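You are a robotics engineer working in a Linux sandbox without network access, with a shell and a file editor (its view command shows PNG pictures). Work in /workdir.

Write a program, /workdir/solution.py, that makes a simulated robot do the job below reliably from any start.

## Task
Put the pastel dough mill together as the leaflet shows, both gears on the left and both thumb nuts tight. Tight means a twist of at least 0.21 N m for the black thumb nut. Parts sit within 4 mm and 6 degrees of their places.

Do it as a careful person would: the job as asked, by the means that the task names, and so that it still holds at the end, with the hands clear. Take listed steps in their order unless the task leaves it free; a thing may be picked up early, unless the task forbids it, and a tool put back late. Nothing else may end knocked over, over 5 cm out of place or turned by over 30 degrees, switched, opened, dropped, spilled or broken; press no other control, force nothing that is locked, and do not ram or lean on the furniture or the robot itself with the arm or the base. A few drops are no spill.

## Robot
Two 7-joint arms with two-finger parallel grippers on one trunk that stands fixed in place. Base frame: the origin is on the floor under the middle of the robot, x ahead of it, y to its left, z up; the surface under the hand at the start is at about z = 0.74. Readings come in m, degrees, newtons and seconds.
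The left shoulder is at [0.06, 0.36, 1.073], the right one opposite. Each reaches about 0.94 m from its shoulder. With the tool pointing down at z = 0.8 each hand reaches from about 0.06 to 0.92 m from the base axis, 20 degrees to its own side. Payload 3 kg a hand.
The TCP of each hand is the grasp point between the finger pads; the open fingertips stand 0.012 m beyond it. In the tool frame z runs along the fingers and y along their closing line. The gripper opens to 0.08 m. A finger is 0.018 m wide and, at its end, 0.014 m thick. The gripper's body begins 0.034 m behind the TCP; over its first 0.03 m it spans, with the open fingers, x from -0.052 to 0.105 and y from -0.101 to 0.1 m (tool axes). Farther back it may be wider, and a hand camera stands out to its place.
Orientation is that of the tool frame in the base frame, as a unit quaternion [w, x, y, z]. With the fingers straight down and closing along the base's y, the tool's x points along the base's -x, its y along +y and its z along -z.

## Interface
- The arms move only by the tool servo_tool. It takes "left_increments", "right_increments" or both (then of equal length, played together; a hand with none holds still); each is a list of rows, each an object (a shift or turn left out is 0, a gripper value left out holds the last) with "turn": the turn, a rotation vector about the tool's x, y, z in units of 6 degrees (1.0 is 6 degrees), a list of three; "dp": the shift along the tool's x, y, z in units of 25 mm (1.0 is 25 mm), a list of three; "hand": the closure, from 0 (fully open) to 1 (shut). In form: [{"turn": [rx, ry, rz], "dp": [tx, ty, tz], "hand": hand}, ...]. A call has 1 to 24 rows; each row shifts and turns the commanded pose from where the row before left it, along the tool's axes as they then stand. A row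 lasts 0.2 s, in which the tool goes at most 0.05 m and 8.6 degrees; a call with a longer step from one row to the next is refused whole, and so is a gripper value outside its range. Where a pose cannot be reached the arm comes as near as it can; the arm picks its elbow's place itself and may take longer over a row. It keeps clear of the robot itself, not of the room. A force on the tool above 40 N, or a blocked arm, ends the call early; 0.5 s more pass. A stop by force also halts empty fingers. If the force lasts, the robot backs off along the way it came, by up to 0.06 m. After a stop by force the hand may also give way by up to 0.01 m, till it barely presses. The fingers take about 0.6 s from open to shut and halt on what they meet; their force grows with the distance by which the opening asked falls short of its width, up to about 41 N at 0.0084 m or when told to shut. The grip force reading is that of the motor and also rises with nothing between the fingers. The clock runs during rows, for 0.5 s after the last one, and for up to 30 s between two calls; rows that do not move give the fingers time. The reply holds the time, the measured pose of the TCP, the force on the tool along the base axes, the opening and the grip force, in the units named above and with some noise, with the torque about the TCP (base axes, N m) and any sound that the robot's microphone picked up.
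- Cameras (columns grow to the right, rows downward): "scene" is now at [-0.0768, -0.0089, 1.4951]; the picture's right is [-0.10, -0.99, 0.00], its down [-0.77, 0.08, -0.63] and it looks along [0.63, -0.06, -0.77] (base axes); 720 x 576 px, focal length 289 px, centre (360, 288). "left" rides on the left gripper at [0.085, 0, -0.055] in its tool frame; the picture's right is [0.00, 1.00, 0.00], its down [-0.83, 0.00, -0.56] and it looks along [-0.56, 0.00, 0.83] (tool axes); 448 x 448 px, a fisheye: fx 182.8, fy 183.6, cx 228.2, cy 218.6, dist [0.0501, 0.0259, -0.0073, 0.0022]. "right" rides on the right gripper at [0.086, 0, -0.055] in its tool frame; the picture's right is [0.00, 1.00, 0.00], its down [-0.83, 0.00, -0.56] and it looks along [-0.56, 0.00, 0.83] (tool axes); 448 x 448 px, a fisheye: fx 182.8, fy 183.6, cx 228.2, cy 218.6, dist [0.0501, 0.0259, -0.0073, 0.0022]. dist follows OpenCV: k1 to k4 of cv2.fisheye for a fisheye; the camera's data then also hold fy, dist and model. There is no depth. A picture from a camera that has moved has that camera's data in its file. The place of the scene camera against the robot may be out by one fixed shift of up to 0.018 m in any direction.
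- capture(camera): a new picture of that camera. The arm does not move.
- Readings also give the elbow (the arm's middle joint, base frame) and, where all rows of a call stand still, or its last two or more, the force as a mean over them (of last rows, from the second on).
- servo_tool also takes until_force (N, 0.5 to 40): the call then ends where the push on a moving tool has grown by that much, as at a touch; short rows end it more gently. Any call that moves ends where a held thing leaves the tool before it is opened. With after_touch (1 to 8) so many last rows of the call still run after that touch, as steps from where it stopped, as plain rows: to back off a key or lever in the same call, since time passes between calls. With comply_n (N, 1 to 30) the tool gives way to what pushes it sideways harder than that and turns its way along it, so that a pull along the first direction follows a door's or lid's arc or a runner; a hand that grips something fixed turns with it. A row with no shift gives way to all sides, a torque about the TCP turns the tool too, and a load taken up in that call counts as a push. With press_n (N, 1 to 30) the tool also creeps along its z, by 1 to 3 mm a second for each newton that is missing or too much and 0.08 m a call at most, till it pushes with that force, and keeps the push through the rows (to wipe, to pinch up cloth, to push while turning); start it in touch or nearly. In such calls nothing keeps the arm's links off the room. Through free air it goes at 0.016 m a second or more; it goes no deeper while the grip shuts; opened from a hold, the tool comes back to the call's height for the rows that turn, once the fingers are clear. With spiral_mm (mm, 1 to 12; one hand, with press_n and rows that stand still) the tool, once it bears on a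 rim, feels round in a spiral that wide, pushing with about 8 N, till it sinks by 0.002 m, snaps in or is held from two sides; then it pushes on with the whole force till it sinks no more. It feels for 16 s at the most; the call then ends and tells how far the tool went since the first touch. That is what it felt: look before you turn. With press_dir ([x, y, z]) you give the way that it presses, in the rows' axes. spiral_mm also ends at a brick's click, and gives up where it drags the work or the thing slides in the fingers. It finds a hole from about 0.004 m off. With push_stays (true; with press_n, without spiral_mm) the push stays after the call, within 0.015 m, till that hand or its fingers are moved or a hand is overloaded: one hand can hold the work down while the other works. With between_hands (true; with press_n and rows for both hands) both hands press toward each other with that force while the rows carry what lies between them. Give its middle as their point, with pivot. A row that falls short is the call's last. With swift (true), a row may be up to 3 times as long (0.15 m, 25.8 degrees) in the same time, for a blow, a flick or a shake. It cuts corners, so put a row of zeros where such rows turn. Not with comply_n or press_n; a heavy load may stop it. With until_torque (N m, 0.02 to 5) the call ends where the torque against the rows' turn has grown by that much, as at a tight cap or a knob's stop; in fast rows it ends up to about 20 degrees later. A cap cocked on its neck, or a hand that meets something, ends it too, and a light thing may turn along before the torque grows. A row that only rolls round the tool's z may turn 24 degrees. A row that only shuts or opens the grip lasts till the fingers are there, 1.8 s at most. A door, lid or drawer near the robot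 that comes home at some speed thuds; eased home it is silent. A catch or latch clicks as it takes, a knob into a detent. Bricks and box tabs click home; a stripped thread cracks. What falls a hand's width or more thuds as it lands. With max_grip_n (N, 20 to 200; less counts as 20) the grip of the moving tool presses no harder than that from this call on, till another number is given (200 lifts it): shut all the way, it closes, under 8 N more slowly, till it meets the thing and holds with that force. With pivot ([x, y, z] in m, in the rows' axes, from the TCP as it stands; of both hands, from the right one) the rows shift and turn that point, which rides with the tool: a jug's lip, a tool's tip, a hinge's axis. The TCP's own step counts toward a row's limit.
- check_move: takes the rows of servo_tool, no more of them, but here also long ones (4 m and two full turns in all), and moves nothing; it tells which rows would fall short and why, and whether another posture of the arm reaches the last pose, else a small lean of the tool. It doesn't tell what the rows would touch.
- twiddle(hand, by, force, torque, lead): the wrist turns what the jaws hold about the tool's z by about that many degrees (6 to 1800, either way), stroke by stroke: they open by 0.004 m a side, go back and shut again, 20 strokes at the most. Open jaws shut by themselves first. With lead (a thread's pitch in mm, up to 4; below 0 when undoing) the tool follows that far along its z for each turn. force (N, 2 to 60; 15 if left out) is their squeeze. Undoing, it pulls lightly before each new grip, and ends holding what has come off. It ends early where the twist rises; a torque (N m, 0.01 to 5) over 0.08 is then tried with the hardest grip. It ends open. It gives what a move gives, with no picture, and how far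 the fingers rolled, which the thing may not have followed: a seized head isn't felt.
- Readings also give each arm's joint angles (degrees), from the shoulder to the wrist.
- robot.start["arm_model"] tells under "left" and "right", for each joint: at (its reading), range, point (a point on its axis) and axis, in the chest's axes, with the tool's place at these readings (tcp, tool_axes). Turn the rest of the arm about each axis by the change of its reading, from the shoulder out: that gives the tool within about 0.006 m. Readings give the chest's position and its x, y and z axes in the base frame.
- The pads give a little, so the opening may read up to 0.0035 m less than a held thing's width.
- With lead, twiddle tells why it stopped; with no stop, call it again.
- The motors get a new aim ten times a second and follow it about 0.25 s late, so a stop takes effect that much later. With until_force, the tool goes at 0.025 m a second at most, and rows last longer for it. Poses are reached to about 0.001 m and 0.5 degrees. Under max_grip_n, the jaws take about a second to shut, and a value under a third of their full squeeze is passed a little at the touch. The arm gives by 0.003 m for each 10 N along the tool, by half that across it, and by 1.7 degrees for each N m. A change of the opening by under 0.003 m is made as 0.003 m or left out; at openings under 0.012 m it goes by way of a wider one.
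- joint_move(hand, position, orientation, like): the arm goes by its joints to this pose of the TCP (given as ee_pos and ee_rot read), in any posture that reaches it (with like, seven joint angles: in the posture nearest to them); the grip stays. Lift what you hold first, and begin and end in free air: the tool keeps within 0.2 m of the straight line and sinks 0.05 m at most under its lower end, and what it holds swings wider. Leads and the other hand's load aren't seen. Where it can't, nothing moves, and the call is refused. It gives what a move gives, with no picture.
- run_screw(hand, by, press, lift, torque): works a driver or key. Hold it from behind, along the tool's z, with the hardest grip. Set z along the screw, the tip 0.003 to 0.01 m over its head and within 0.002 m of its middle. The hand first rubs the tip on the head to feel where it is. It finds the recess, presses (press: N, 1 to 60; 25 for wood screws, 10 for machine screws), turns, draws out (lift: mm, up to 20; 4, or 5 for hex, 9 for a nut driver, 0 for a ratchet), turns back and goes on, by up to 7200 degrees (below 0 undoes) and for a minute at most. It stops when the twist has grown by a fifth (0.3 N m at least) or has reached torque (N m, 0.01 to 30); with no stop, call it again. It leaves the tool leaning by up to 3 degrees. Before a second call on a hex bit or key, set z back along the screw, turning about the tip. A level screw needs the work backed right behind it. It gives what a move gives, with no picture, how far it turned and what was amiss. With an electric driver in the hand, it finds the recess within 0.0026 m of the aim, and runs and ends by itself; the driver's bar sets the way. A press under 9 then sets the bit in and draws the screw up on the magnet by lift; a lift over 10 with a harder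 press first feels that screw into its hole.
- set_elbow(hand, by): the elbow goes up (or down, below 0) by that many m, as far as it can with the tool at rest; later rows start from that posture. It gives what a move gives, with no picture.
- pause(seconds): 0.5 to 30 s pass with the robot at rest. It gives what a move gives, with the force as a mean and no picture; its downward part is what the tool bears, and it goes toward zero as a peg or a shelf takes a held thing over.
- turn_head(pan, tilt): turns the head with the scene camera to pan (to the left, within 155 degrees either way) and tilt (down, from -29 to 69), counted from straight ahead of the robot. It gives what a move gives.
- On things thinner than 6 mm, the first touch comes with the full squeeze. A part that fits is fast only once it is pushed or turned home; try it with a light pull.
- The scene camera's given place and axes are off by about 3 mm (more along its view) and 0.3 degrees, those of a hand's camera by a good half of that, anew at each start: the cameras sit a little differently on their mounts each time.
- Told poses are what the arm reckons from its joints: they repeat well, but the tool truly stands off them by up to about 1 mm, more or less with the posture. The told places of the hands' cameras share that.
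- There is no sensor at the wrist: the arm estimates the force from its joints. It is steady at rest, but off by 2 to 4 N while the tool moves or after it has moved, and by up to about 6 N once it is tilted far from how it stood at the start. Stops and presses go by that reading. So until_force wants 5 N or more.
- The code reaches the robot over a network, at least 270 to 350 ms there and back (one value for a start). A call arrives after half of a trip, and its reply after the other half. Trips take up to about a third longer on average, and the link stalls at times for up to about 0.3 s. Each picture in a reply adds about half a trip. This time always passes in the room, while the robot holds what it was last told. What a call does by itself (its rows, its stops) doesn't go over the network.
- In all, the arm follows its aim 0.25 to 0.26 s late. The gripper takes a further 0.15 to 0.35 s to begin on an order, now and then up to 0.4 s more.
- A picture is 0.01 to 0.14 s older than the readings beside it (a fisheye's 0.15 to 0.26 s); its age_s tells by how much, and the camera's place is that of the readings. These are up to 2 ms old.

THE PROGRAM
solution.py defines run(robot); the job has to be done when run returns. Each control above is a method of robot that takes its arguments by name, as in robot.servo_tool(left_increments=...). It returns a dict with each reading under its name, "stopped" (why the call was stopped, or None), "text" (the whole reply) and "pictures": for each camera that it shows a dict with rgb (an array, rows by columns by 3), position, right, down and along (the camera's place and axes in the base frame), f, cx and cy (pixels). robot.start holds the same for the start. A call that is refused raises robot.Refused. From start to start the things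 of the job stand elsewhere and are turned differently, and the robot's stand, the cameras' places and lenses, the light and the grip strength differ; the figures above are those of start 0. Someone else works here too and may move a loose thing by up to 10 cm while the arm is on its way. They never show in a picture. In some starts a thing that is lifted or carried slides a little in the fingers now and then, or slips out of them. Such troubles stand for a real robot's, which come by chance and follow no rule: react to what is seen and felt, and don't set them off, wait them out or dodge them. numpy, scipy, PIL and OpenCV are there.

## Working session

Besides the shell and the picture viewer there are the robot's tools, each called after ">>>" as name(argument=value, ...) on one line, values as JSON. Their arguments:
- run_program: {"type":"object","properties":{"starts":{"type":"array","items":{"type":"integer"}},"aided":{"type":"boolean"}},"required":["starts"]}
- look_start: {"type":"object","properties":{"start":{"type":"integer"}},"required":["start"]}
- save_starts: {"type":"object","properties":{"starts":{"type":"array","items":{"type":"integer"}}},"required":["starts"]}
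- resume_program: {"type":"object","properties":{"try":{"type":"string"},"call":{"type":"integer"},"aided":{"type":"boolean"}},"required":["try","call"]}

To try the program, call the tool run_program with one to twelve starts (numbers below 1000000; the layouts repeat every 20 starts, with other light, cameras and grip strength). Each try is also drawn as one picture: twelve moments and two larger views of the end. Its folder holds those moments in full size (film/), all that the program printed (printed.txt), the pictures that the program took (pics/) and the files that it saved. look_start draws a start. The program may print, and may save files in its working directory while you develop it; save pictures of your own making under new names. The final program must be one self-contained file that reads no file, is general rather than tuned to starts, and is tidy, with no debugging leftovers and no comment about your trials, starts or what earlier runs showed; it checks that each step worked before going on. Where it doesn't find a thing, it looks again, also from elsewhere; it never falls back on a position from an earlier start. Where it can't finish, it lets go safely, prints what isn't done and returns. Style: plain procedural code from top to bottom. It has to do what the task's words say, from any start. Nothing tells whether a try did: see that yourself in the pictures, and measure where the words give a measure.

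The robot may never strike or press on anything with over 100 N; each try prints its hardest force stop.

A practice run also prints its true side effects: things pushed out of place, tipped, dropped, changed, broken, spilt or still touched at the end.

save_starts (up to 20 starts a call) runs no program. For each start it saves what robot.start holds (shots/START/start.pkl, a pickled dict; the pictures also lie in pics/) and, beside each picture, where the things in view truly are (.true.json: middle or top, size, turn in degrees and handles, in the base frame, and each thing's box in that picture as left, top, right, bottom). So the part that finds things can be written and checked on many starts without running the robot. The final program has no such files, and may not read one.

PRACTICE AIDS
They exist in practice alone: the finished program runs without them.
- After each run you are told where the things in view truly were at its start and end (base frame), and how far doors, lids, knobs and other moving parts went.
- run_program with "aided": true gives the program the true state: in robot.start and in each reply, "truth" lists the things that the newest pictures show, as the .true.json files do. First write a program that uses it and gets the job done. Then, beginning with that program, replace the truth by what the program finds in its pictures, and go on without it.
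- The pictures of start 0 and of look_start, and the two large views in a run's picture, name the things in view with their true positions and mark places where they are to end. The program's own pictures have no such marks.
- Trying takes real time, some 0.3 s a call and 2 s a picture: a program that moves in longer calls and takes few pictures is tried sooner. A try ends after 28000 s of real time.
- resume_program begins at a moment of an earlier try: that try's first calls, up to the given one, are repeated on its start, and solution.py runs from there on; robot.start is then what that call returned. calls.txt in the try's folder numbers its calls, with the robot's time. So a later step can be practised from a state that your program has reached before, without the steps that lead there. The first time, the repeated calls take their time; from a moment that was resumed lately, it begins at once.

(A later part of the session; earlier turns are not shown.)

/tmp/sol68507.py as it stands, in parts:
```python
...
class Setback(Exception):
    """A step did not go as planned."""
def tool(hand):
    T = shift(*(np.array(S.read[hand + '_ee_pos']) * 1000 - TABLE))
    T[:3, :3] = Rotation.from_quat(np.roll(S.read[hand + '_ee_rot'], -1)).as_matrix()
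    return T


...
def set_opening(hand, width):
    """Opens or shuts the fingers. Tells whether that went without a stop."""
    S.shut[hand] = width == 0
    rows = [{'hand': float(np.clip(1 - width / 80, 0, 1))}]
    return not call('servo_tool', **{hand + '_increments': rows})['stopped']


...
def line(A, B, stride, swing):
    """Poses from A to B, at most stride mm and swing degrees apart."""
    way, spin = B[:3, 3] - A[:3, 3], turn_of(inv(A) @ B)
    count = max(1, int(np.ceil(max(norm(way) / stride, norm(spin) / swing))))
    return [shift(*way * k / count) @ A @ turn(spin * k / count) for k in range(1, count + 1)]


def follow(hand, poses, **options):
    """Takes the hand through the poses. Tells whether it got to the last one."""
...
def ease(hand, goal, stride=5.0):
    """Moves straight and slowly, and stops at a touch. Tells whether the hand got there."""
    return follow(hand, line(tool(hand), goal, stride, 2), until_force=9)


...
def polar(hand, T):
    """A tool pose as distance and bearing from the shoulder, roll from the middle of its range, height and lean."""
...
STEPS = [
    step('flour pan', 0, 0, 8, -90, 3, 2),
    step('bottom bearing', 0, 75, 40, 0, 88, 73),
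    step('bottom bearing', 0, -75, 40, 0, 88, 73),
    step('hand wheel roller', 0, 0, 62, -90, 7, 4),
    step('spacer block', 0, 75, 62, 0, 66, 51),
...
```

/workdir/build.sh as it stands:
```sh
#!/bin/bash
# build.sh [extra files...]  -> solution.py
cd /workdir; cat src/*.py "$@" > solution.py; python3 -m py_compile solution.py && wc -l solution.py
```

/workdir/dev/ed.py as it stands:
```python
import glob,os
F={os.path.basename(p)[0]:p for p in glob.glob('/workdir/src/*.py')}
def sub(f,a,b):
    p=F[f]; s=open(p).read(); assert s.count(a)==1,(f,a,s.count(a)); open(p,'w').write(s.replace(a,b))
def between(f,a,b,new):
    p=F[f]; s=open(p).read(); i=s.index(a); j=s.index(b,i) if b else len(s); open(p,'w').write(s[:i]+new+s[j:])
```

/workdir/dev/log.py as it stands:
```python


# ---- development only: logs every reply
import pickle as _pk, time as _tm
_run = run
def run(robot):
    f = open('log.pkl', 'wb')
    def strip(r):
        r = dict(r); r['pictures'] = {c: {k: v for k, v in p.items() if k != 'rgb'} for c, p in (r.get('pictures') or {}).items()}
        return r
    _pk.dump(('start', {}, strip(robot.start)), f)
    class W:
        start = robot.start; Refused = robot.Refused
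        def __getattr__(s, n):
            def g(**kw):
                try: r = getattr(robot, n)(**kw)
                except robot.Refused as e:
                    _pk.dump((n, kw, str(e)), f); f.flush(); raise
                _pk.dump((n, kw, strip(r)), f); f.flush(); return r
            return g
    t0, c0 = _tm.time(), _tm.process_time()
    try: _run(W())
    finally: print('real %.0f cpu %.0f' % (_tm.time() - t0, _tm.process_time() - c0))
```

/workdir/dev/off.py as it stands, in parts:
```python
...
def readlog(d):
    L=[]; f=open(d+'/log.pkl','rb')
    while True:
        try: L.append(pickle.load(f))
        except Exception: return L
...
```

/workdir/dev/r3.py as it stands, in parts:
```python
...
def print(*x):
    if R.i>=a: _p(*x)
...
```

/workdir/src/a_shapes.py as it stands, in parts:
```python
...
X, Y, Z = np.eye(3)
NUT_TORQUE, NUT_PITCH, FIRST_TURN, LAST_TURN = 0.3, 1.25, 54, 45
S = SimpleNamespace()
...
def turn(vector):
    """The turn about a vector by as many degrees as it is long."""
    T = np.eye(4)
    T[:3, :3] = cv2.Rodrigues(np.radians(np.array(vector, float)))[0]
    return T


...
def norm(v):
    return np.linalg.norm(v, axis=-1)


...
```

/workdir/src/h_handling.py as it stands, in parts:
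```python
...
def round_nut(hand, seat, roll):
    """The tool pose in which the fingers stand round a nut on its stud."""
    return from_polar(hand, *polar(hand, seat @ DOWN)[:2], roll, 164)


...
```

>>> run_program(starts=[58,62,33,20,78,25,108,65,71,26], aided=true)

```text
start 58: the program ran to its end; ended at 721 s after 225 calls; force stops 0; side effects: none; picture: runs/029_start58/film.png
truly, at the start (base frame, m): flour pan middle [0.582, 0.177, 0.751], turned -120.0 degrees; bottom bearing middle [0.603, -0.11, 0.751], turned 123.0 degrees; bottom bearing middle [0.565, 0.002, 0.751], turned -71.0 degrees; hand wheel roller middle [0.676, -0.247, 0.769], turned -9.0 degrees; spacer block middle [0.474, 0.26, 0.761], turned 88.0 degrees; spacer block middle [0.345, 0.106, 0.761], turned 132.0 degrees; plain roller middle [0.401, -0.261, 0.78], turned -87.0 degrees; top bearing middle [0.342, 0.253, 0.761], turned 175.0 degrees; top bearing middle [0.409, 0.265, 0.761], turned -9.0 degrees; top plate middle [0.286, -0.035, 0.758], turned -110.0 degrees; black thumb nut middle [0.323, -0.254, 0.752], turned 86.0 degrees; black thumb nut middle [0.318, -0.381, 0.752], turned -91.0 degrees; roller rest middle [0.441, -0.265, 0.761], turned -87.0 degrees; leaflet middle [0.761, 0.239, 0.873], turned -93.0 degrees
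truly, at the end (base frame, m): flour pan middle [0.582, 0.177, 0.751], turned -120.0 degrees; bottom bearing middle [0.603, -0.11, 0.751], turned 123.0 degrees; bottom bearing middle [0.565, 0.002, 0.751], turned -71.0 degrees; hand wheel roller middle [0.676, -0.247, 0.769], turned -9.0 degrees; spacer block middle [0.474, 0.26, 0.761], turned 88.0 degrees; spacer block middle [0.345, 0.106, 0.761], turned 132.0 degrees; plain roller middle [0.401, -0.261, 0.78], turned -87.0 degrees; top bearing middle [0.342, 0.253, 0.761], turned 175.0 degrees; top bearing middle [0.409, 0.265, 0.761], turned -9.0 degrees; top plate middle [0.458, -0.051, 0.872], turned -90.0 degrees; black thumb nut middle [0.436, 0.025, 0.891], turned -172.0 degrees; black thumb nut middle [0.48, -0.125, 0.891], turned 108.0 degrees
left y0 81 calls 1 0.12:-120(3 NOSTOP) 0.21:119(3 NOSTOP) 0.25:-1(3 NOSTOP) 0.30:-122(3 NOSTOP) nip:-77 nip:-32 nip:13 0.30:-107(2 NOSTOP)
At 413 s, the thumb nut slipped out of the fingers.
right y0 -2 calls 1 0.12:-121(3 NOSTOP) 0.21:119(3 NOSTOP) 0.25:-1(3 NOSTOP) 0.30:-121(3 NOSTOP) nip:-76 nip:-31 nip:13 0.30:-110(3 NOSTOP)
The mill is together.
real 762 cpu 38

start 62: the program ran to its end; ended at 917 s after 195 calls; force stops 0; side effects: none; picture: runs/029_start62/film.png
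truly, at the start (base frame, m): flour pan middle [0.514, 0.334, 0.751], turned 178.0 degrees; bottom bearing middle [0.379, 0.086, 0.751], turned -148.0 degrees; bottom bearing middle [0.516, 0.177, 0.751], turned 80.0 degrees; hand wheel roller middle [0.679, -0.29, 0.773], turned 173.0 degrees; spacer block middle [0.611, 0.124, 0.761], turned 120.0 degrees; spacer block middle [0.331, 0.302, 0.761], turned -86.0 degrees; plain roller middle [0.516, -0.236, 0.78], turned -111.0 degrees; top bearing middle [0.501, 0.251, 0.761], turned 100.0 degrees; top bearing middle [0.313, 0.239, 0.761], turned -15.0 degrees; top plate middle [0.382, -0.119, 0.758], turned -85.0 degrees; black thumb nut middle [0.395, -0.254, 0.752], turned 141.0 degrees; black thumb nut middle [0.307, -0.26, 0.752], turned 155.0 degrees; roller rest middle [0.551, -0.256, 0.761], turned -111.0 degrees; wooden rest middle [0.382, -0.119, 0.747], turned -85.0 degrees; leaflet middle [0.83, 0.277, 0.873], turned -84.0 degrees
truly, at the end (base frame, m): flour pan middle [0.514, 0.334, 0.751], turned 178.0 degrees; bottom bearing middle [0.379, 0.086, 0.751], turned -148.0 degrees; bottom bearing middle [0.516, 0.177, 0.751], turned 80.0 degrees; hand wheel roller middle [0.679, -0.29, 0.773], turned 173.0 degrees; spacer block middle [0.611, 0.124, 0.761], turned 120.0 degrees; spacer block middle [0.331, 0.302, 0.761], turned -86.0 degrees; plain roller middle [0.516, -0.236, 0.78], turned -111.0 degrees; top bearing middle [0.501, 0.251, 0.761], turned 100.0 degrees; top bearing middle [0.313, 0.239, 0.761], turned -15.0 degrees; top plate middle [0.508, 0.001, 0.872], turned -90.0 degrees; black thumb nut middle [0.486, 0.075, 0.888], turned -60.0 degrees; black thumb nut middle [0.53,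 -0.075, 0.889], turned -24.0 degrees
left y0 89 calls 3 0.12:-120(3 NOSTOP) 0.21:118(3 NOSTOP) 0.25:-3(3 NOSTOP) 0.30:-124(3 NOSTOP) nip:-79 nip:-33 nip:12 0.30:149(3)
left y0 -130 calls 2 0.12:-120(2 NOSTOP) 0.21:120(3 NOSTOP) 0.25:0(3 NOSTOP) 0.30:-119(2 NOSTOP) nip:-75 nip:-30 nip:14 0.30:-106(2 NOSTOP)
The mill is together.
real 963 cpu 29

start 33: the program ran to its end; ended at 749 s after 191 calls; force stops 0; side effects: none; picture: runs/029_start33/film.png
truly, at the start (base frame, m): flour pan middle [0.507, 0.357, 0.751], turned 90.0 degrees; bottom bearing middle [0.686, -0.1, 0.751], turned 62.0 degrees; bottom bearing middle [0.363, 0.146, 0.751], turned 68.0 degrees; hand wheel roller middle [0.67, -0.267, 0.769], turned 75.0 degrees; spacer block middle [0.557, 0.186, 0.761], turned 114.0 degrees; spacer block middle [0.531, 0.105, 0.761], turned 158.0 degrees; plain roller middle [0.466, -0.322, 0.78], turned -81.0 degrees; top bearing middle [0.339, 0.05, 0.761], turned 14.0 degrees; top bearing middle [0.643, 0.068, 0.761], turned 53.0 degrees; top plate middle [0.419, -0.05, 0.758], turned -100.0 degrees; black thumb nut middle [0.39, -0.355, 0.752], turned -52.0 degrees; black thumb nut middle [0.369, -0.436, 0.752], turned -137.0 degrees; roller rest middle [0.506, -0.322, 0.761], turned -81.0 degrees; leaflet middle [0.801, 0.213, 0.873], turned -92.0 degrees; wooden rest middle [0.419, -0.05, 0.747], turned -100.0 degrees
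truly, at the end (base frame, m): flour pan middle [0.507, 0.357, 0.751], turned 90.0 degrees; bottom bearing middle [0.686, -0.1, 0.751], turned 62.0 degrees; bottom bearing middle [0.363, 0.146, 0.751], turned 68.0 degrees; hand wheel roller middle [0.67, -0.267, 0.769], turned 75.0 degrees; spacer block middle [0.557, 0.186, 0.761], turned 114.0 degrees; spacer block middle [0.531, 0.105, 0.761], turned 158.0 degrees; plain roller middle [0.466, -0.322, 0.78], turned -81.0 degrees; top bearing middle [0.339, 0.05, 0.761], turned 14.0 degrees; top bearing middle [0.643, 0.068, 0.761], turned 53.0 degrees; top plate middle [0.558, -0.101, 0.872], turned -90.0 degrees; black thumb nut middle [0.536, -0.025, 0.889], turned -113.0 degrees; black thumb nut middle [0.58, -0.175, 0.889], turned -174.0 degrees
right y0 143 calls 1 0.12:-120(2 NOSTOP) 0.21:120(2 NOSTOP) 0.25:1(3 NOSTOP) 0.30:-119(3 NOSTOP) nip:-74 nip:-29 nip:15 0.30:-104(3 NOSTOP)
right y0 80 calls 2 0.12:-120(3 NOSTOP) 0.21:120(3 NOSTOP) 0.25:0(3 NOSTOP) 0.30:-120(3 NOSTOP) nip:-75 nip:-30 nip:15 0.30:-106(3 NOSTOP)
The mill is together.
real 792 cpu 29

start 20: the program ran to its end; ended at 849 s after 447 calls; force stops 0; side effects: none; picture: runs/029_start20/film.png
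truly, at the start (base frame, m): flour pan middle [0.372, 0.304, 0.751], turned -85.0 degrees; bottom bearing middle [0.49, 0.195, 0.751], turned 35.0 degrees; bottom bearing middle [0.546, 0.167, 0.751], turned 28.0 degrees; hand wheel roller middle [0.667, -0.099, 0.769], turned 97.0 degrees; spacer block middle [0.401, 0.182, 0.761], turned -156.0 degrees; spacer block middle [0.521, 0.374, 0.761], turned -116.0 degrees; plain roller middle [0.471, -0.294, 0.78], turned -78.0 degrees; top bearing middle [0.632, 0.18, 0.761], turned -107.0 degrees; top bearing middle [0.599, 0.286, 0.761], turned 8.0 degrees; top plate middle [0.429, -0.052, 0.758], turned -91.0 degrees; black thumb nut middle [0.391, -0.19, 0.752], turned -162.0 degrees; black thumb nut middle [0.369, -0.409, 0.752], turned -163.0 degrees; roller rest middle [0.512, -0.293, 0.761], turned -78.0 degrees; leaflet middle [0.797, 0.286, 0.873], turned -94.0 degrees; wooden rest middle [0.429, -0.052, 0.747], turned -91.0 degrees
truly, at the end (base frame, m): flour pan middle [0.372, 0.304, 0.751], turned -85.0 degrees; bottom bearing middle [0.49, 0.195, 0.751], turned 35.0 degrees; bottom bearing middle [0.546, 0.167, 0.751], turned 28.0 degrees; hand wheel roller middle [0.667, -0.099, 0.769], turned 97.0 degrees; spacer block middle [0.401, 0.182, 0.761], turned -156.0 degrees; spacer block middle [0.521, 0.374, 0.761], turned -116.0 degrees; plain roller middle [0.471, -0.294, 0.78], turned -78.0 degrees; top bearing middle [0.632, 0.18, 0.761], turned -107.0 degrees; top bearing middle [0.599, 0.286, 0.761], turned 8.0 degrees; top plate middle [0.558, -0.05, 0.872], turned -90.0 degrees; black thumb nut middle [0.536, 0.025, 0.891], turned 23.0 degrees; black thumb nut middle [0.369, -0.409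, 0.752], turned -163.0 degrees
left y0 -81 calls 1 0.12:-122(3 NOSTOP) 0.21:119(2 NOSTOP) 0.25:-2(3 NOSTOP) 0.30:-121(3 NOSTOP) nip:-76 nip:-34 nip:10 0.30:-110(2 NOSTOP)
At 380 s, the thumb nut sits askew.
At 406 s, the fingers did not get round the thumb nut.
At 430 s, the fingers did not get round the thumb nut.
At 454 s, the fingers did not get round the thumb nut.
At 479 s, the fingers did not get round the thumb nut.
At 503 s, the fingers did not get round the thumb nut.
At 527 s, the fingers did not get round the thumb nut.
At 551 s, the fingers did not get round the thumb nut.
At 576 s, the fingers did not get round the thumb nut.
At 600 s, the fingers did not get round the thumb nut.
At 624 s, the fingers did not get round the thumb nut.
At 648 s, the fingers did not get round the thumb nut.
At 673 s, the fingers did not get round the thumb nut.
At 697 s, the fingers did not get round the thumb nut.
At 721 s, the fingers did not get round the thumb nut.
At 745 s, the fingers did not get round the thumb nut.
At 770 s, the fingers did not get round the thumb nut.
At 794 s, the fingers did not get round the thumb nut.
At 818 s, the fingers did not get round the thumb nut.
At 843 s, the fingers did not get round the thumb nut.
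Not done: thumb nut, thumb nut
real 937 cpu 28

start 78: the program ran to its end; ended at 1022 s after 243 calls; force stops 0; side effects: none; picture: runs/029_start78/film.png
truly, at the start (base frame, m): flour pan middle [0.582, 0.177, 0.751], turned -120.0 degrees; bottom bearing middle [0.603, -0.11, 0.751], turned 123.0 degrees; bottom bearing middle [0.565, 0.002, 0.751], turned -71.0 degrees; hand wheel roller middle [0.676, -0.247, 0.769], turned -9.0 degrees; spacer block middle [0.474, 0.26, 0.761], turned 88.0 degrees; spacer block middle [0.345, 0.106, 0.761], turned 132.0 degrees; plain roller middle [0.401, -0.261, 0.78], turned -87.0 degrees; top bearing middle [0.342, 0.253, 0.761], turned 175.0 degrees; top bearing middle [0.409, 0.265, 0.761], turned -9.0 degrees; top plate middle [0.286, -0.035, 0.758], turned -110.0 degrees; black thumb nut middle [0.323, -0.254, 0.752], turned 86.0 degrees; black thumb nut middle [0.318, -0.381, 0.752], turned -91.0 degrees; roller rest middle [0.441, -0.265, 0.761], turned -87.0 degrees; leaflet middle [0.761, 0.239, 0.873], turned -93.0 degrees
truly, at the end (base frame, m): flour pan middle [0.582, 0.177, 0.751], turned -120.0 degrees; bottom bearing middle [0.603, -0.11, 0.751], turned 123.0 degrees; bottom bearing middle [0.565, 0.002, 0.751], turned -71.0 degrees; hand wheel roller middle [0.676, -0.247, 0.769], turned -9.0 degrees; spacer block middle [0.474, 0.26, 0.761], turned 88.0 degrees; spacer block middle [0.345, 0.106, 0.761], turned 132.0 degrees; plain roller middle [0.401, -0.261, 0.78], turned -87.0 degrees; top bearing middle [0.342, 0.253, 0.761], turned 175.0 degrees; top bearing middle [0.409, 0.265, 0.761], turned -9.0 degrees; top plate middle [0.458, -0.051, 0.872],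 turned -90.0 degrees; black thumb nut middle [0.436, 0.025, 0.89], turned 76.0 degrees; black thumb nut middle [0.48, -0.125, 0.888], turned 80.0 degrees
left y0 -28 calls 1 0.12:-120(3 NOSTOP) 0.21:120(2 NOSTOP) 0.25:0(3 NOSTOP) 0.30:-120(3 NOSTOP) nip:-75 nip:-30 nip:16 0.30:-104(2 NOSTOP)
At 477 s, the thumb nut has turned in the fingers.
right y0 -148 calls 5 0.12:-120(2 NOSTOP) 0.21:120(3 NOSTOP) 0.25:122(2) 0.30:128(2) nip:131 nip:132 nip:132 0.30:132(2)
The mill is together.
real 1060 cpu 38

start 25: the program ran to its end; ended at 883 s after 448 calls; force stops 0; side effects: none; picture: runs/029_start25/film.png
truly, at the start (base frame, m): flour pan middle [0.5, 0.249, 0.751], turned 178.0 degrees; bottom bearing middle [0.399, 0.362, 0.751], turned 27.0 degrees; bottom bearing middle [0.526, 0.449, 0.751], turned 129.0 degrees; hand wheel roller middle [0.626, -0.039, 0.769], turned 41.0 degrees; spacer block middle [0.342, 0.372, 0.761], turned -20.0 degrees; spacer block middle [0.367, 0.184, 0.761], turned -80.0 degrees; plain roller middle [0.403, -0.244, 0.78], turned -83.0 degrees; top bearing middle [0.382, 0.236, 0.761], turned -131.0 degrees; top bearing middle [0.64, 0.285, 0.761], turned 27.0 degrees; top plate middle [0.367, 0.035, 0.758], turned -91.0 degrees; black thumb nut middle [0.291, -0.085, 0.752], turned 3.0 degrees; black thumb nut middle [0.31, -0.162, 0.752], turned -60.0 degrees; leaflet middle [0.824, 0.336, 0.873], turned -101.0 degrees; roller rest middle [0.444, -0.246, 0.761], turned -83.0 degrees; wooden rest middle [0.367, 0.035, 0.747], turned -91.0 degrees
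truly, at the end (base frame, m): flour pan middle [0.5, 0.249, 0.751], turned 178.0 degrees; bottom bearing middle [0.399, 0.362, 0.751], turned 27.0 degrees; bottom bearing middle [0.526, 0.449, 0.751], turned 129.0 degrees; hand wheel roller middle [0.626, -0.039, 0.769], turned 41.0 degrees; spacer block middle [0.342, 0.372, 0.761], turned -20.0 degrees; spacer block middle [0.367, 0.184, 0.761], turned -80.0 degrees; plain roller middle [0.403, -0.244, 0.78], turned -83.0 degrees; top bearing middle [0.382, 0.236, 0.761], turned -131.0 degrees; top bearing middle [0.64, 0.285, 0.761], turned 27.0 degrees; top plate middle [0.507, 0.05, 0.872], turned -90.0 degrees; black thumb nut middle [0.486, 0.125, 0.891], turned -55.0 degrees; black thumb nut middle [0.31, -0.162, 0.752], turned -60.0 degrees
left y0 158 calls 1 0.12:-121(3 NOSTOP) 0.21:119(3 NOSTOP) 0.25:-3(2 NOSTOP) 0.30:-123(3 NOSTOP) nip:-78 nip:-33 nip:12 0.30:-107(3 NOSTOP)
At 397 s, the thumb nut sits askew.
At 425 s, the fingers did not get round the thumb nut.
At 450 s, the fingers did not get round the thumb nut.
At 476 s, the fingers did not get round the thumb nut.
At 501 s, the fingers did not get round the thumb nut.
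At 527 s, the fingers did not get round the thumb nut.
At 552 s, the fingers did not get round the thumb nut.
At 577 s, the fingers did not get round the thumb nut.
At 602 s, the fingers did not get round the thumb nut.
At 627 s, the fingers did not get round the thumb nut.
At 652 s, the fingers did not get round the thumb nut.
At 677 s, the fingers did not get round the thumb nut.
At 702 s, the fingers did not get round the thumb nut.
At 727 s, the fingers did not get round the thumb nut.
At 752 s, the fingers did not get round the thumb nut.
At 776 s, the fingers did not get round the thumb nut.
At 802 s, the fingers did not get round the thumb nut.
At 827 s, the fingers did not get round the thumb nut.
At 852 s, the fingers did not get round the thumb nut.
At 876 s, the fingers did not get round the thumb nut.
Not done: thumb nut, thumb nut
real 975 cpu 29

start 108: the program ran to its end; ended at 1147 s after 238 calls; force stops 0; side effects: none; picture: runs/029_start108/film.png
truly, at the start (base frame, m): flour pan middle [0.736, 0.403, 0.751], turned -37.0 degrees; bottom bearing middle [0.616, 0.481, 0.751], turned 93.0 degrees; bottom bearing middle [0.738, -0.03, 0.751], turned 34.0 degrees; hand wheel roller middle [0.712, -0.195, 0.78], turned -83.0 degrees; spacer block middle [0.411, 0.235, 0.761], turned 51.0 degrees; spacer block middle [0.59, 0.225, 0.761], turned -147.0 degrees; plain roller middle [0.629, -0.182, 0.78], turned -83.0 degrees; top bearing middle [0.66, 0.228, 0.761], turned -53.0 degrees; top bearing middle [0.427, 0.334, 0.761], turned -80.0 degrees; top plate middle [0.439, 0.024, 0.758], turned -80.0 degrees; black thumb nut middle [0.511, -0.149, 0.752], turned 81.0 degrees; black thumb nut middle [0.458, -0.239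, 0.752], turned 72.0 degrees; roller rest middle [0.67, -0.184, 0.761], turned -83.0 degrees; wooden rest middle [0.439, 0.024, 0.747], turned -80.0 degrees
truly, at the end (base frame, m): flour pan middle [0.736, 0.403, 0.751], turned -37.0 degrees; bottom bearing middle [0.616, 0.481, 0.751], turned 93.0 degrees; bottom bearing middle [0.738, -0.03, 0.751], turned 34.0 degrees; hand wheel roller middle [0.712, -0.195, 0.78], turned -83.0 degrees; spacer block middle [0.411, 0.235, 0.761], turned 51.0 degrees; spacer block middle [0.59, 0.225, 0.761], turned -147.0 degrees; plain roller middle [0.629, -0.182, 0.78], turned -83.0 degrees; top bearing middle [0.66, 0.228, 0.761], turned -53.0 degrees; top bearing middle [0.427, 0.334, 0.761], turned -80.0 degrees; top plate middle [0.607, 0.05, 0.872], turned -90.0 degrees; black thumb nut middle [0.63, -0.025, 0.888], turned 33.0 degrees; black thumb nut middle [0.586, 0.125, 0.888], turned -73.0 degrees
At 179 s, the fingers did not get the thumb nut as planned.
right y0 24 calls 4 0.12:-120(3 NOSTOP) 0.21:121(3 NOSTOP) 0.25:1(3 NOSTOP) 0.30:91(5) nip:95 nip:96 nip:97 0.30:97(2)
right y0 -119 calls 3 0.12:-120(3 NOSTOP) 0.21:119(3 NOSTOP) 0.25:-161(3) 0.30:-154(6) nip:-153 nip:-153 nip:-152 0.30:-152(2)
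The mill is together.
real 1204 cpu 39

start 65: the program ran to its end; ended at 1126 s after 197 calls; force stops 0; side effects: none; picture: runs/029_start65/film.png
truly, at the start (base frame, m): flour pan middle [0.499, 0.249, 0.751], turned 178.0 degrees; bottom bearing middle [0.399, 0.362, 0.751], turned 27.0 degrees; bottom bearing middle [0.525, 0.45, 0.751], turned 129.0 degrees; hand wheel roller middle [0.626, -0.038, 0.769], turned 41.0 degrees; spacer block middle [0.342, 0.372, 0.761], turned -20.0 degrees; spacer block middle [0.367, 0.184, 0.761], turned -80.0 degrees; plain roller middle [0.403, -0.244, 0.78], turned -83.0 degrees; top bearing middle [0.382, 0.236, 0.761], turned -131.0 degrees; top bearing middle [0.64, 0.285, 0.761], turned 27.0 degrees; top plate middle [0.367, 0.035, 0.758], turned -91.0 degrees; black thumb nut middle [0.291, -0.085, 0.752], turned 3.0 degrees; black thumb nut middle [0.31, -0.162, 0.752], turned -60.0 degrees; roller rest middle [0.444, -0.246, 0.761], turned -83.0 degrees
truly, at the end (base frame, m): flour pan middle [0.499, 0.249, 0.751], turned 178.0 degrees; bottom bearing middle [0.399, 0.362, 0.751], turned 27.0 degrees; bottom bearing middle [0.525, 0.45, 0.751], turned 129.0 degrees; hand wheel roller middle [0.626, -0.038, 0.769], turned 41.0 degrees; spacer block middle [0.342, 0.372, 0.761], turned -20.0 degrees; spacer block middle [0.367, 0.184, 0.761], turned -80.0 degrees; plain roller middle [0.403, -0.244, 0.78], turned -83.0 degrees; top bearing middle [0.382, 0.236, 0.761], turned -131.0 degrees; top bearing middle [0.64, 0.285, 0.761], turned 27.0 degrees; top plate middle [0.508, 0.05, 0.872], turned -90.0 degrees; black thumb nut middle [0.486, 0.125, 0.888], turned 129.0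 degrees; black thumb nut middle [0.53, -0.025, 0.888], turned 108.0 degrees
left y0 115 calls 5 0.12:-121(3 NOSTOP) 0.21:-33(3) 0.25:-31(2) 0.30:-31(2) nip:-16 nip:-15 nip:-14 0.30:-14(2)
left y0 101 calls 3 0.12:-120(3 NOSTOP) 0.21:120(3 NOSTOP) 0.25:-30(3) 0.30:-29(2) nip:-11 nip:-8 nip:-7 0.30:-7(4 NOSTOP)
The mill is together.
real 1175 cpu 29

start 71: the program ran to its end; ended at 999 s after 194 calls; force stops 0; side effects: none; picture: runs/029_start71/film.png
truly, at the start (base frame, m): flour pan middle [0.656, 0.33, 0.751], turned -144.0 degrees; bottom bearing middle [0.454, 0.088, 0.751], turned -116.0 degrees; bottom bearing middle [0.61, 0.184, 0.751], turned 80.0 degrees; hand wheel roller middle [0.778, -0.106, 0.769], turned -173.0 degrees; spacer block middle [0.711, 0.231, 0.761], turned 167.0 degrees; spacer block middle [0.456, 0.276, 0.761], turned -81.0 degrees; plain roller middle [0.577, -0.29, 0.78], turned -97.0 degrees; top bearing middle [0.481, 0.354, 0.761], turned -59.0 degrees; top bearing middle [0.528, 0.176, 0.761], turned 155.0 degrees; top plate middle [0.482, -0.071, 0.758], turned -92.0 degrees; black thumb nut middle [0.463, -0.23, 0.752], turned 90.0 degrees; black thumb nut middle [0.471, -0.381, 0.752], turned 27.0 degrees; roller rest middle [0.616, -0.301, 0.761], turned -97.0 degrees
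truly, at the end (base frame, m): flour pan middle [0.656, 0.33, 0.751], turned -144.0 degrees; bottom bearing middle [0.454, 0.088, 0.751], turned -116.0 degrees; bottom bearing middle [0.61, 0.184, 0.751], turned 80.0 degrees; hand wheel roller middle [0.778, -0.106, 0.769], turned -173.0 degrees; spacer block middle [0.711, 0.231, 0.761], turned 167.0 degrees; spacer block middle [0.456, 0.276, 0.761], turned -81.0 degrees; plain roller middle [0.577, -0.29, 0.78], turned -97.0 degrees; top bearing middle [0.481, 0.354, 0.761], turned -59.0 degrees; top bearing middle [0.528, 0.176, 0.761], turned 155.0 degrees; top plate middle [0.608, 0.0, 0.872], turned -90.0 degrees; black thumb nut middle [0.586, 0.075, 0.891], turned -108.0 degrees; black thumb nut middle [0.63, -0.075, 0.888], turned 35.0 degrees
right y0 146 calls 1 0.12:-120(3 NOSTOP) 0.21:119(3 NOSTOP) 0.25:-1(2 NOSTOP) 0.30:-121(3 NOSTOP) nip:-76 nip:-31 nip:14 0.30:-106(2 NOSTOP)
right y0 -145 calls 5 0.12:-119(3 NOSTOP) 0.21:121(3 NOSTOP) 0.25:161(3) 0.30:165(4) nip:178 nip:179 nip:179 0.30:-180(6)
The mill is together.
real 1025 cpu 29

start 26: the program ran to its end; ended at 763 s after 189 calls; force stops 0; side effects: none; picture: runs/029_start26/film.png
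truly, at the start (base frame, m): flour pan middle [0.524, 0.367, 0.751], turned 61.0 degrees; bottom bearing middle [0.787, 0.058, 0.751], turned -36.0 degrees; bottom bearing middle [0.519, 0.27, 0.751], turned 133.0 degrees; hand wheel roller middle [0.682, -0.239, 0.78], turned -55.0 degrees; spacer block middle [0.605, 0.212, 0.761], turned 173.0 degrees; spacer block middle [0.448, 0.02, 0.761], turned -112.0 degrees; plain roller middle [0.602, -0.265, 0.78], turned -55.0 degrees; top bearing middle [0.649, 0.378, 0.761], turned -170.0 degrees; top bearing middle [0.636, 0.281, 0.761], turned -68.0 degrees; top plate middle [0.525, 0.05, 0.758], turned -90.0 degrees; black thumb nut middle [0.487, -0.193, 0.752], turned -178.0 degrees; black thumb nut middle [0.471, -0.299, 0.752], turned -115.0 degrees; roller rest middle [0.639, -0.248, 0.761], turned -55.0 degrees; wooden rest middle [0.525, 0.05, 0.747], turned -90.0 degrees
truly, at the end (base frame, m): flour pan middle [0.524, 0.367, 0.751], turned 61.0 degrees; bottom bearing middle [0.787, 0.058, 0.751], turned -36.0 degrees; bottom bearing middle [0.519, 0.27, 0.751], turned 133.0 degrees; hand wheel roller middle [0.682, -0.239, 0.78], turned -55.0 degrees; spacer block middle [0.605, 0.212, 0.761], turned 173.0 degrees; spacer block middle [0.448, 0.02, 0.761], turned -112.0 degrees; plain roller middle [0.602, -0.265, 0.78], turned -55.0 degrees; top bearing middle [0.649, 0.378, 0.761], turned -170.0 degrees; top bearing middle [0.636, 0.281, 0.761], turned -68.0 degrees; top plate middle [0.659, 0.05, 0.872], turned -90.0 degrees; black thumb nut middle [0.636, 0.125, 0.89], turned 61.0 degrees; black thumb nut middle [0.68, -0.025, 0.89], turned 49.0 degrees
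left y0 -42 calls 1 0.12:-120(3 NOSTOP) 0.21:120(3 NOSTOP) 0.25:0(3 NOSTOP) 0.30:-120(3 NOSTOP) nip:-75 nip:-30 nip:16 0.30:-103(2 NOSTOP)
right y0 -56 calls 2 0.12:-121(3 NOSTOP) 0.21:119(3 NOSTOP) 0.25:-1(3 NOSTOP) 0.30:-121(3 NOSTOP) nip:-76 nip:-31 nip:14 0.30:-105(2 NOSTOP)
The mill is together.
real 851 cpu 31
```

```bash
cd /workdir && ./build.sh
```

```text
1504 solution.py
```

```bash
cd /workdir
cat > /tmp/q.py <<'EOF'
exec(open('/workdir/dev/off.py').read())
for d in sys.argv[1:]:
    L=readlog(d)
    for i,(n,k,r) in enumerate(L):
        if not isinstance(r,str) and 375<r.get('clock',0)<432 and n!='capture' and (r.get('stopped') or n=='twiddle'):
            print(i,r['clock'],n,r['left_ee_pos'],r['left_width'],(r.get('stopped') or '')[:90])
EOF
python3 /tmp/q.py runs/029_start20; grep -n "def set_opening" -A6 src/e_moving.py; grep -n "def nip_up" -A36 src/h_handling.py
```

```text
124 385.1 twiddle [0.5358, 0.0254, 0.9404] 0.0 the jaws are shut, and hold nothing
125 387.3 servo_tool [0.5359, 0.0256, 0.9159] 0.0 stopped in row 7 (left hand): the force on the tool changed by as much as was asked; the c
127 390.1 twiddle [0.536, 0.0256, 0.916] 0.0 the jaws are shut, and hold nothing
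128 391.5 servo_tool [0.5358, 0.0255, 0.9159] 0.0 stopped in row 2 (left hand): the force on the tool changed by as much as was asked; the c
130 394.3 twiddle [0.536, 0.0256, 0.916] 0.0 the jaws are shut, and hold nothing
131 395.5 servo_tool [0.5361, 0.0253, 0.916] 0.0 stopped in row 2 (left hand): the force on the tool changed by as much as was asked; the c
133 398.3 twiddle [0.5361, 0.0255, 0.916] 0.0 the jaws are shut, and hold nothing
134 399.7 servo_tool [0.5361, 0.0255, 0.916] 0.0 stopped in row 3 (left hand): the force on the tool changed by as much as was asked; the c
136 402.5 twiddle [0.5361, 0.0255, 0.916] 0.0 the jaws are shut, and hold nothing
137 403.8 servo_tool [0.536, 0.0254, 0.916] 0.0 stopped in row 3 (left hand): the force on the tool changed by as much as was asked; the c
139 405.8 servo_tool [0.5357, 0.0254, 0.916] 0.0 stopped in row 3 (left hand): the force on the tool changed by as much as was asked; the c
141 409.4 twiddle [0.536, 0.0251, 0.9399] 0.0 the jaws are shut, and hold nothing
142 411.6 servo_tool [0.5359, 0.0254, 0.9158] 0.0 stopped in row 7 (left hand): the force on the tool changed by as much as was asked; the c
144 414.4 twiddle [0.5359, 0.0254, 0.9158] 0.0 the jaws are shut, and hold nothing
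145 415.8 servo_tool [0.5359, 0.0254, 0.9158] 0.0 stopped in row 3 (left hand): the force on the tool changed by as much as was asked; the c
147 418.6 twiddle [0.5359, 0.0254, 0.9158] 0.0 the jaws are shut, and hold nothing
148 419.9 servo_tool [0.5358, 0.0254, 0.9158] 0.0 stopped in row 3 (left hand): the force on the tool changed by as much as was asked; the c
150 422.7 twiddle [0.5359, 0.0254, 0.9158] 0.0 the jaws are shut, and hold nothing
151 424.1 servo_tool [0.5359, 0.0254, 0.9157] 0.0 stopped in row 3 (left hand): the force on the tool changed by as much as was asked; the c
153 426.9 twiddle [0.5359, 0.0254, 0.9158] 0.0 the jaws are shut, and hold nothing
154 428.2 servo_tool [0.5362, 0.0253, 0.9158] 0.0 stopped in row 2 (left hand): the force on the tool changed by as much as was asked; the c
156 430.1 servo_tool [0.5361, 0.0255, 0.9157] 0.0 stopped in row 3 (left hand): the force on the tool changed by as much as was asked; the c
44:def set_opening(hand, width):
45-    """Opens or shuts the fingers. Tells whether that went without a stop."""
46-    S.shut[hand] = width == 0
47-    rows = [{'hand': float(np.clip(1 - width / 80, 0, 1))}]
48-    return not call('servo_tool', **{hand + '_increments': rows})['stopped']
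49-
50-
145:def nip_up(hand, seat):
146-    """Gives a nut that is down a slow last turn with the hardest grip, as far as the pads hold on it."""
147-    roll = np.clip(polar(hand, tool(hand))[2], LAST_TURN - 100, 100)
148-    if not (ease(hand, round_nut(hand, seat, roll)) and set_opening(hand, 0)):
149-        raise Setback('the fingers did not get round the thumb nut')
150-    turned = follow(hand, line(tool(hand), tool(hand) @ turn(LAST_TURN * Z), 5, 2))
151-    set_opening(hand, 48)
152-    if not turned:
153-        raise Setback('the last turn of the thumb nut was cut short')
154-
155-
156-def tighten(nut, seat):
157-    """Turns a nut down on its stud till it is tight, taking it afresh for each spell of turning."""
158-    hand = nut.hand
159-    if norm(tool(hand)[:3, 3] - seat[:3, 3]) > 45:
160-        look_from(hand, round_nut(hand, seat, 0))
161-        set_opening(hand, 48)
162-        if not ease(hand, round_nut(hand, seat, 0)):
163-            raise Setback('the hand touched something on its way to the thumb nut')
164-    for _ in range(6):
165-        stopped = call('twiddle', hand=hand, by=1800, force=15, torque=NUT_TORQUE, lead=NUT_PITCH)['stopped'] or ''
166-        ease(hand, round_nut(hand, seat, polar(hand, tool(hand))[2]))
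167-        views = among([look(hand)], without(S.things, nut))
168-        pose = sweep(nut.kind, seat @ shift(z=3.5), views, (0, 0, 7, 0, 0, 0))
169-        nut.pose = fit(nut.kind, pose, views, (0.05, 0.05, 3, 0.1, 0.1, 0.1))
170-        if 'hold nothing' in stopped or grade(nut.kind, nut.pose, views) < 0.3:
171-            lose(nut)
172-            S.mishap = True
173-            raise Setback('the thumb nut has left its stud')
174-        if 'torque asked for' in stopped:
175-            return nip_up(hand, seat)
176-    raise Setback('the thumb nut does not come tight')
177-
178-
179-def check_seat(part, seat):
180-    """Looks at a part from all round to see that it sits in its seat."""
181-    views = among(look_round(part.hand, seat[:3, 3], 170), without(S.things, part))
```

```bash
cd /workdir && python3 - <<'EOF'
exec(open('/workdir/dev/ed.py').read())
sub('a',"NUT_TORQUE, NUT_PITCH, FIRST_TURN, LAST_TURN = 0.3, 1.25, 54, 45",
 "NUT_PITCH, FIRST_TURN, LAST_TURN = 1.25, 54, 45\nTIGHT_TWIST, STOP_TWIST, NUT_GRIP = 0.21, 0.3, 32")
sub('e','''def set_opening(hand, width):''','''def set_opening(hand, width, **options):''')
sub('e','''    return not call('servo_tool', **{hand + '_increments': rows})['stopped']''','''    return not call('servo_tool', **{hand + '_increments': rows}, **options)['stopped']''')
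between('h','def nip_up','def tighten','''def nip_up(hand, seat):
    """Gives a nut a slow last turn, with a grip that slips before the thread is at risk. Gives the twist it bore."""
    roll = np.clip(polar(hand, tool(hand))[2], LAST_TURN - 100, 100)
    if not (ease(hand, round_nut(hand, seat, roll)) and set_opening(hand, 0, max_grip_n=NUT_GRIP)):
        raise Setback('the fingers did not get round the thumb nut')
    rows = {hand + '_increments': [{'turn': [0, 0, 0.25]}] * 2}
    twists = [call('servo_tool', **rows)[hand + '_wrist_torque'][2] for _ in range(LAST_TURN // 3)]
    set_opening(hand, 48, max_grip_n=200)
    return np.mean(twists) - call('pause', seconds=0.5)[hand + '_wrist_torque'][2]


''')
sub('h',"torque=NUT_TORQUE","torque=STOP_TWIST")
sub('h','''        if 'torque asked for' in stopped:
            return nip_up(hand, seat)
''','''        if 'torque asked for' in stopped and nip_up(hand, seat) >= TIGHT_TWIST:
            return
''')
EOF
cat > dev/h_tight.py <<'EOF'


# ---- development only: plate and nuts, with the nut's true angle at rising torques
STEPS[:] = STEPS[-3:]
_nip, _call, _start = nip_up, call, start_thread
REC = []
def _yaw(hand):
    here = np.array(S.read[hand + '_ee_pos'])
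    r = _call('capture', camera=hand)
    return min((t for t in r['truth'] if 'nut' in t['name']), key=lambda t: np.linalg.norm(t['centre'] - here))['yaw']
def call(name, **k):
    r = _call(name, **k)
    if r.get('heard') and r['heard'] != 'thud': print('HEARD', r['heard'], name)
    return r
def nip_up(hand, seat):
    centre = lambda: ease(hand, round_nut(hand, seat, np.clip(polar(hand, tool(hand))[2], -20, 20)))
    first = _yaw(hand)
    centre(); set_opening(hand, 0)
    follow(hand, line(tool(hand), tool(hand) @ turn(-90 * Z), 5, 4)); set_opening(hand, 48)
    loose = _yaw(hand)
    free = _nip(hand, seat)
    ys = []
    for T in (0.08, 0.08, 0.14, 0.21, 0.3):
        centre()
        r = call('twiddle', hand=hand, by=240, force=15, torque=T, lead=NUT_PITCH)
        ys.append(('%.2f%s' % (T, '' if r['stopped'] else '!'), _yaw(hand), None))
    for _ in range(2):
        t = _nip(hand, seat); ys.append(('nip', _yaw(hand), t))
    past = lambda y: (ys[1][1] - y + 180) % 360 - 180
    print(hand, 'first stop %.0f loose %.0f free twist %.2f |' % (past(first), past(loose), free),
          *['%s:%.0f%s' % (n, past(y), '' if t is None else '(%.2f)' % t) for n, y, t in ys])
    return 1
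EOF
./build.sh dev/h_tight.py dev/log.py
```

```text
1560 solution.py
```

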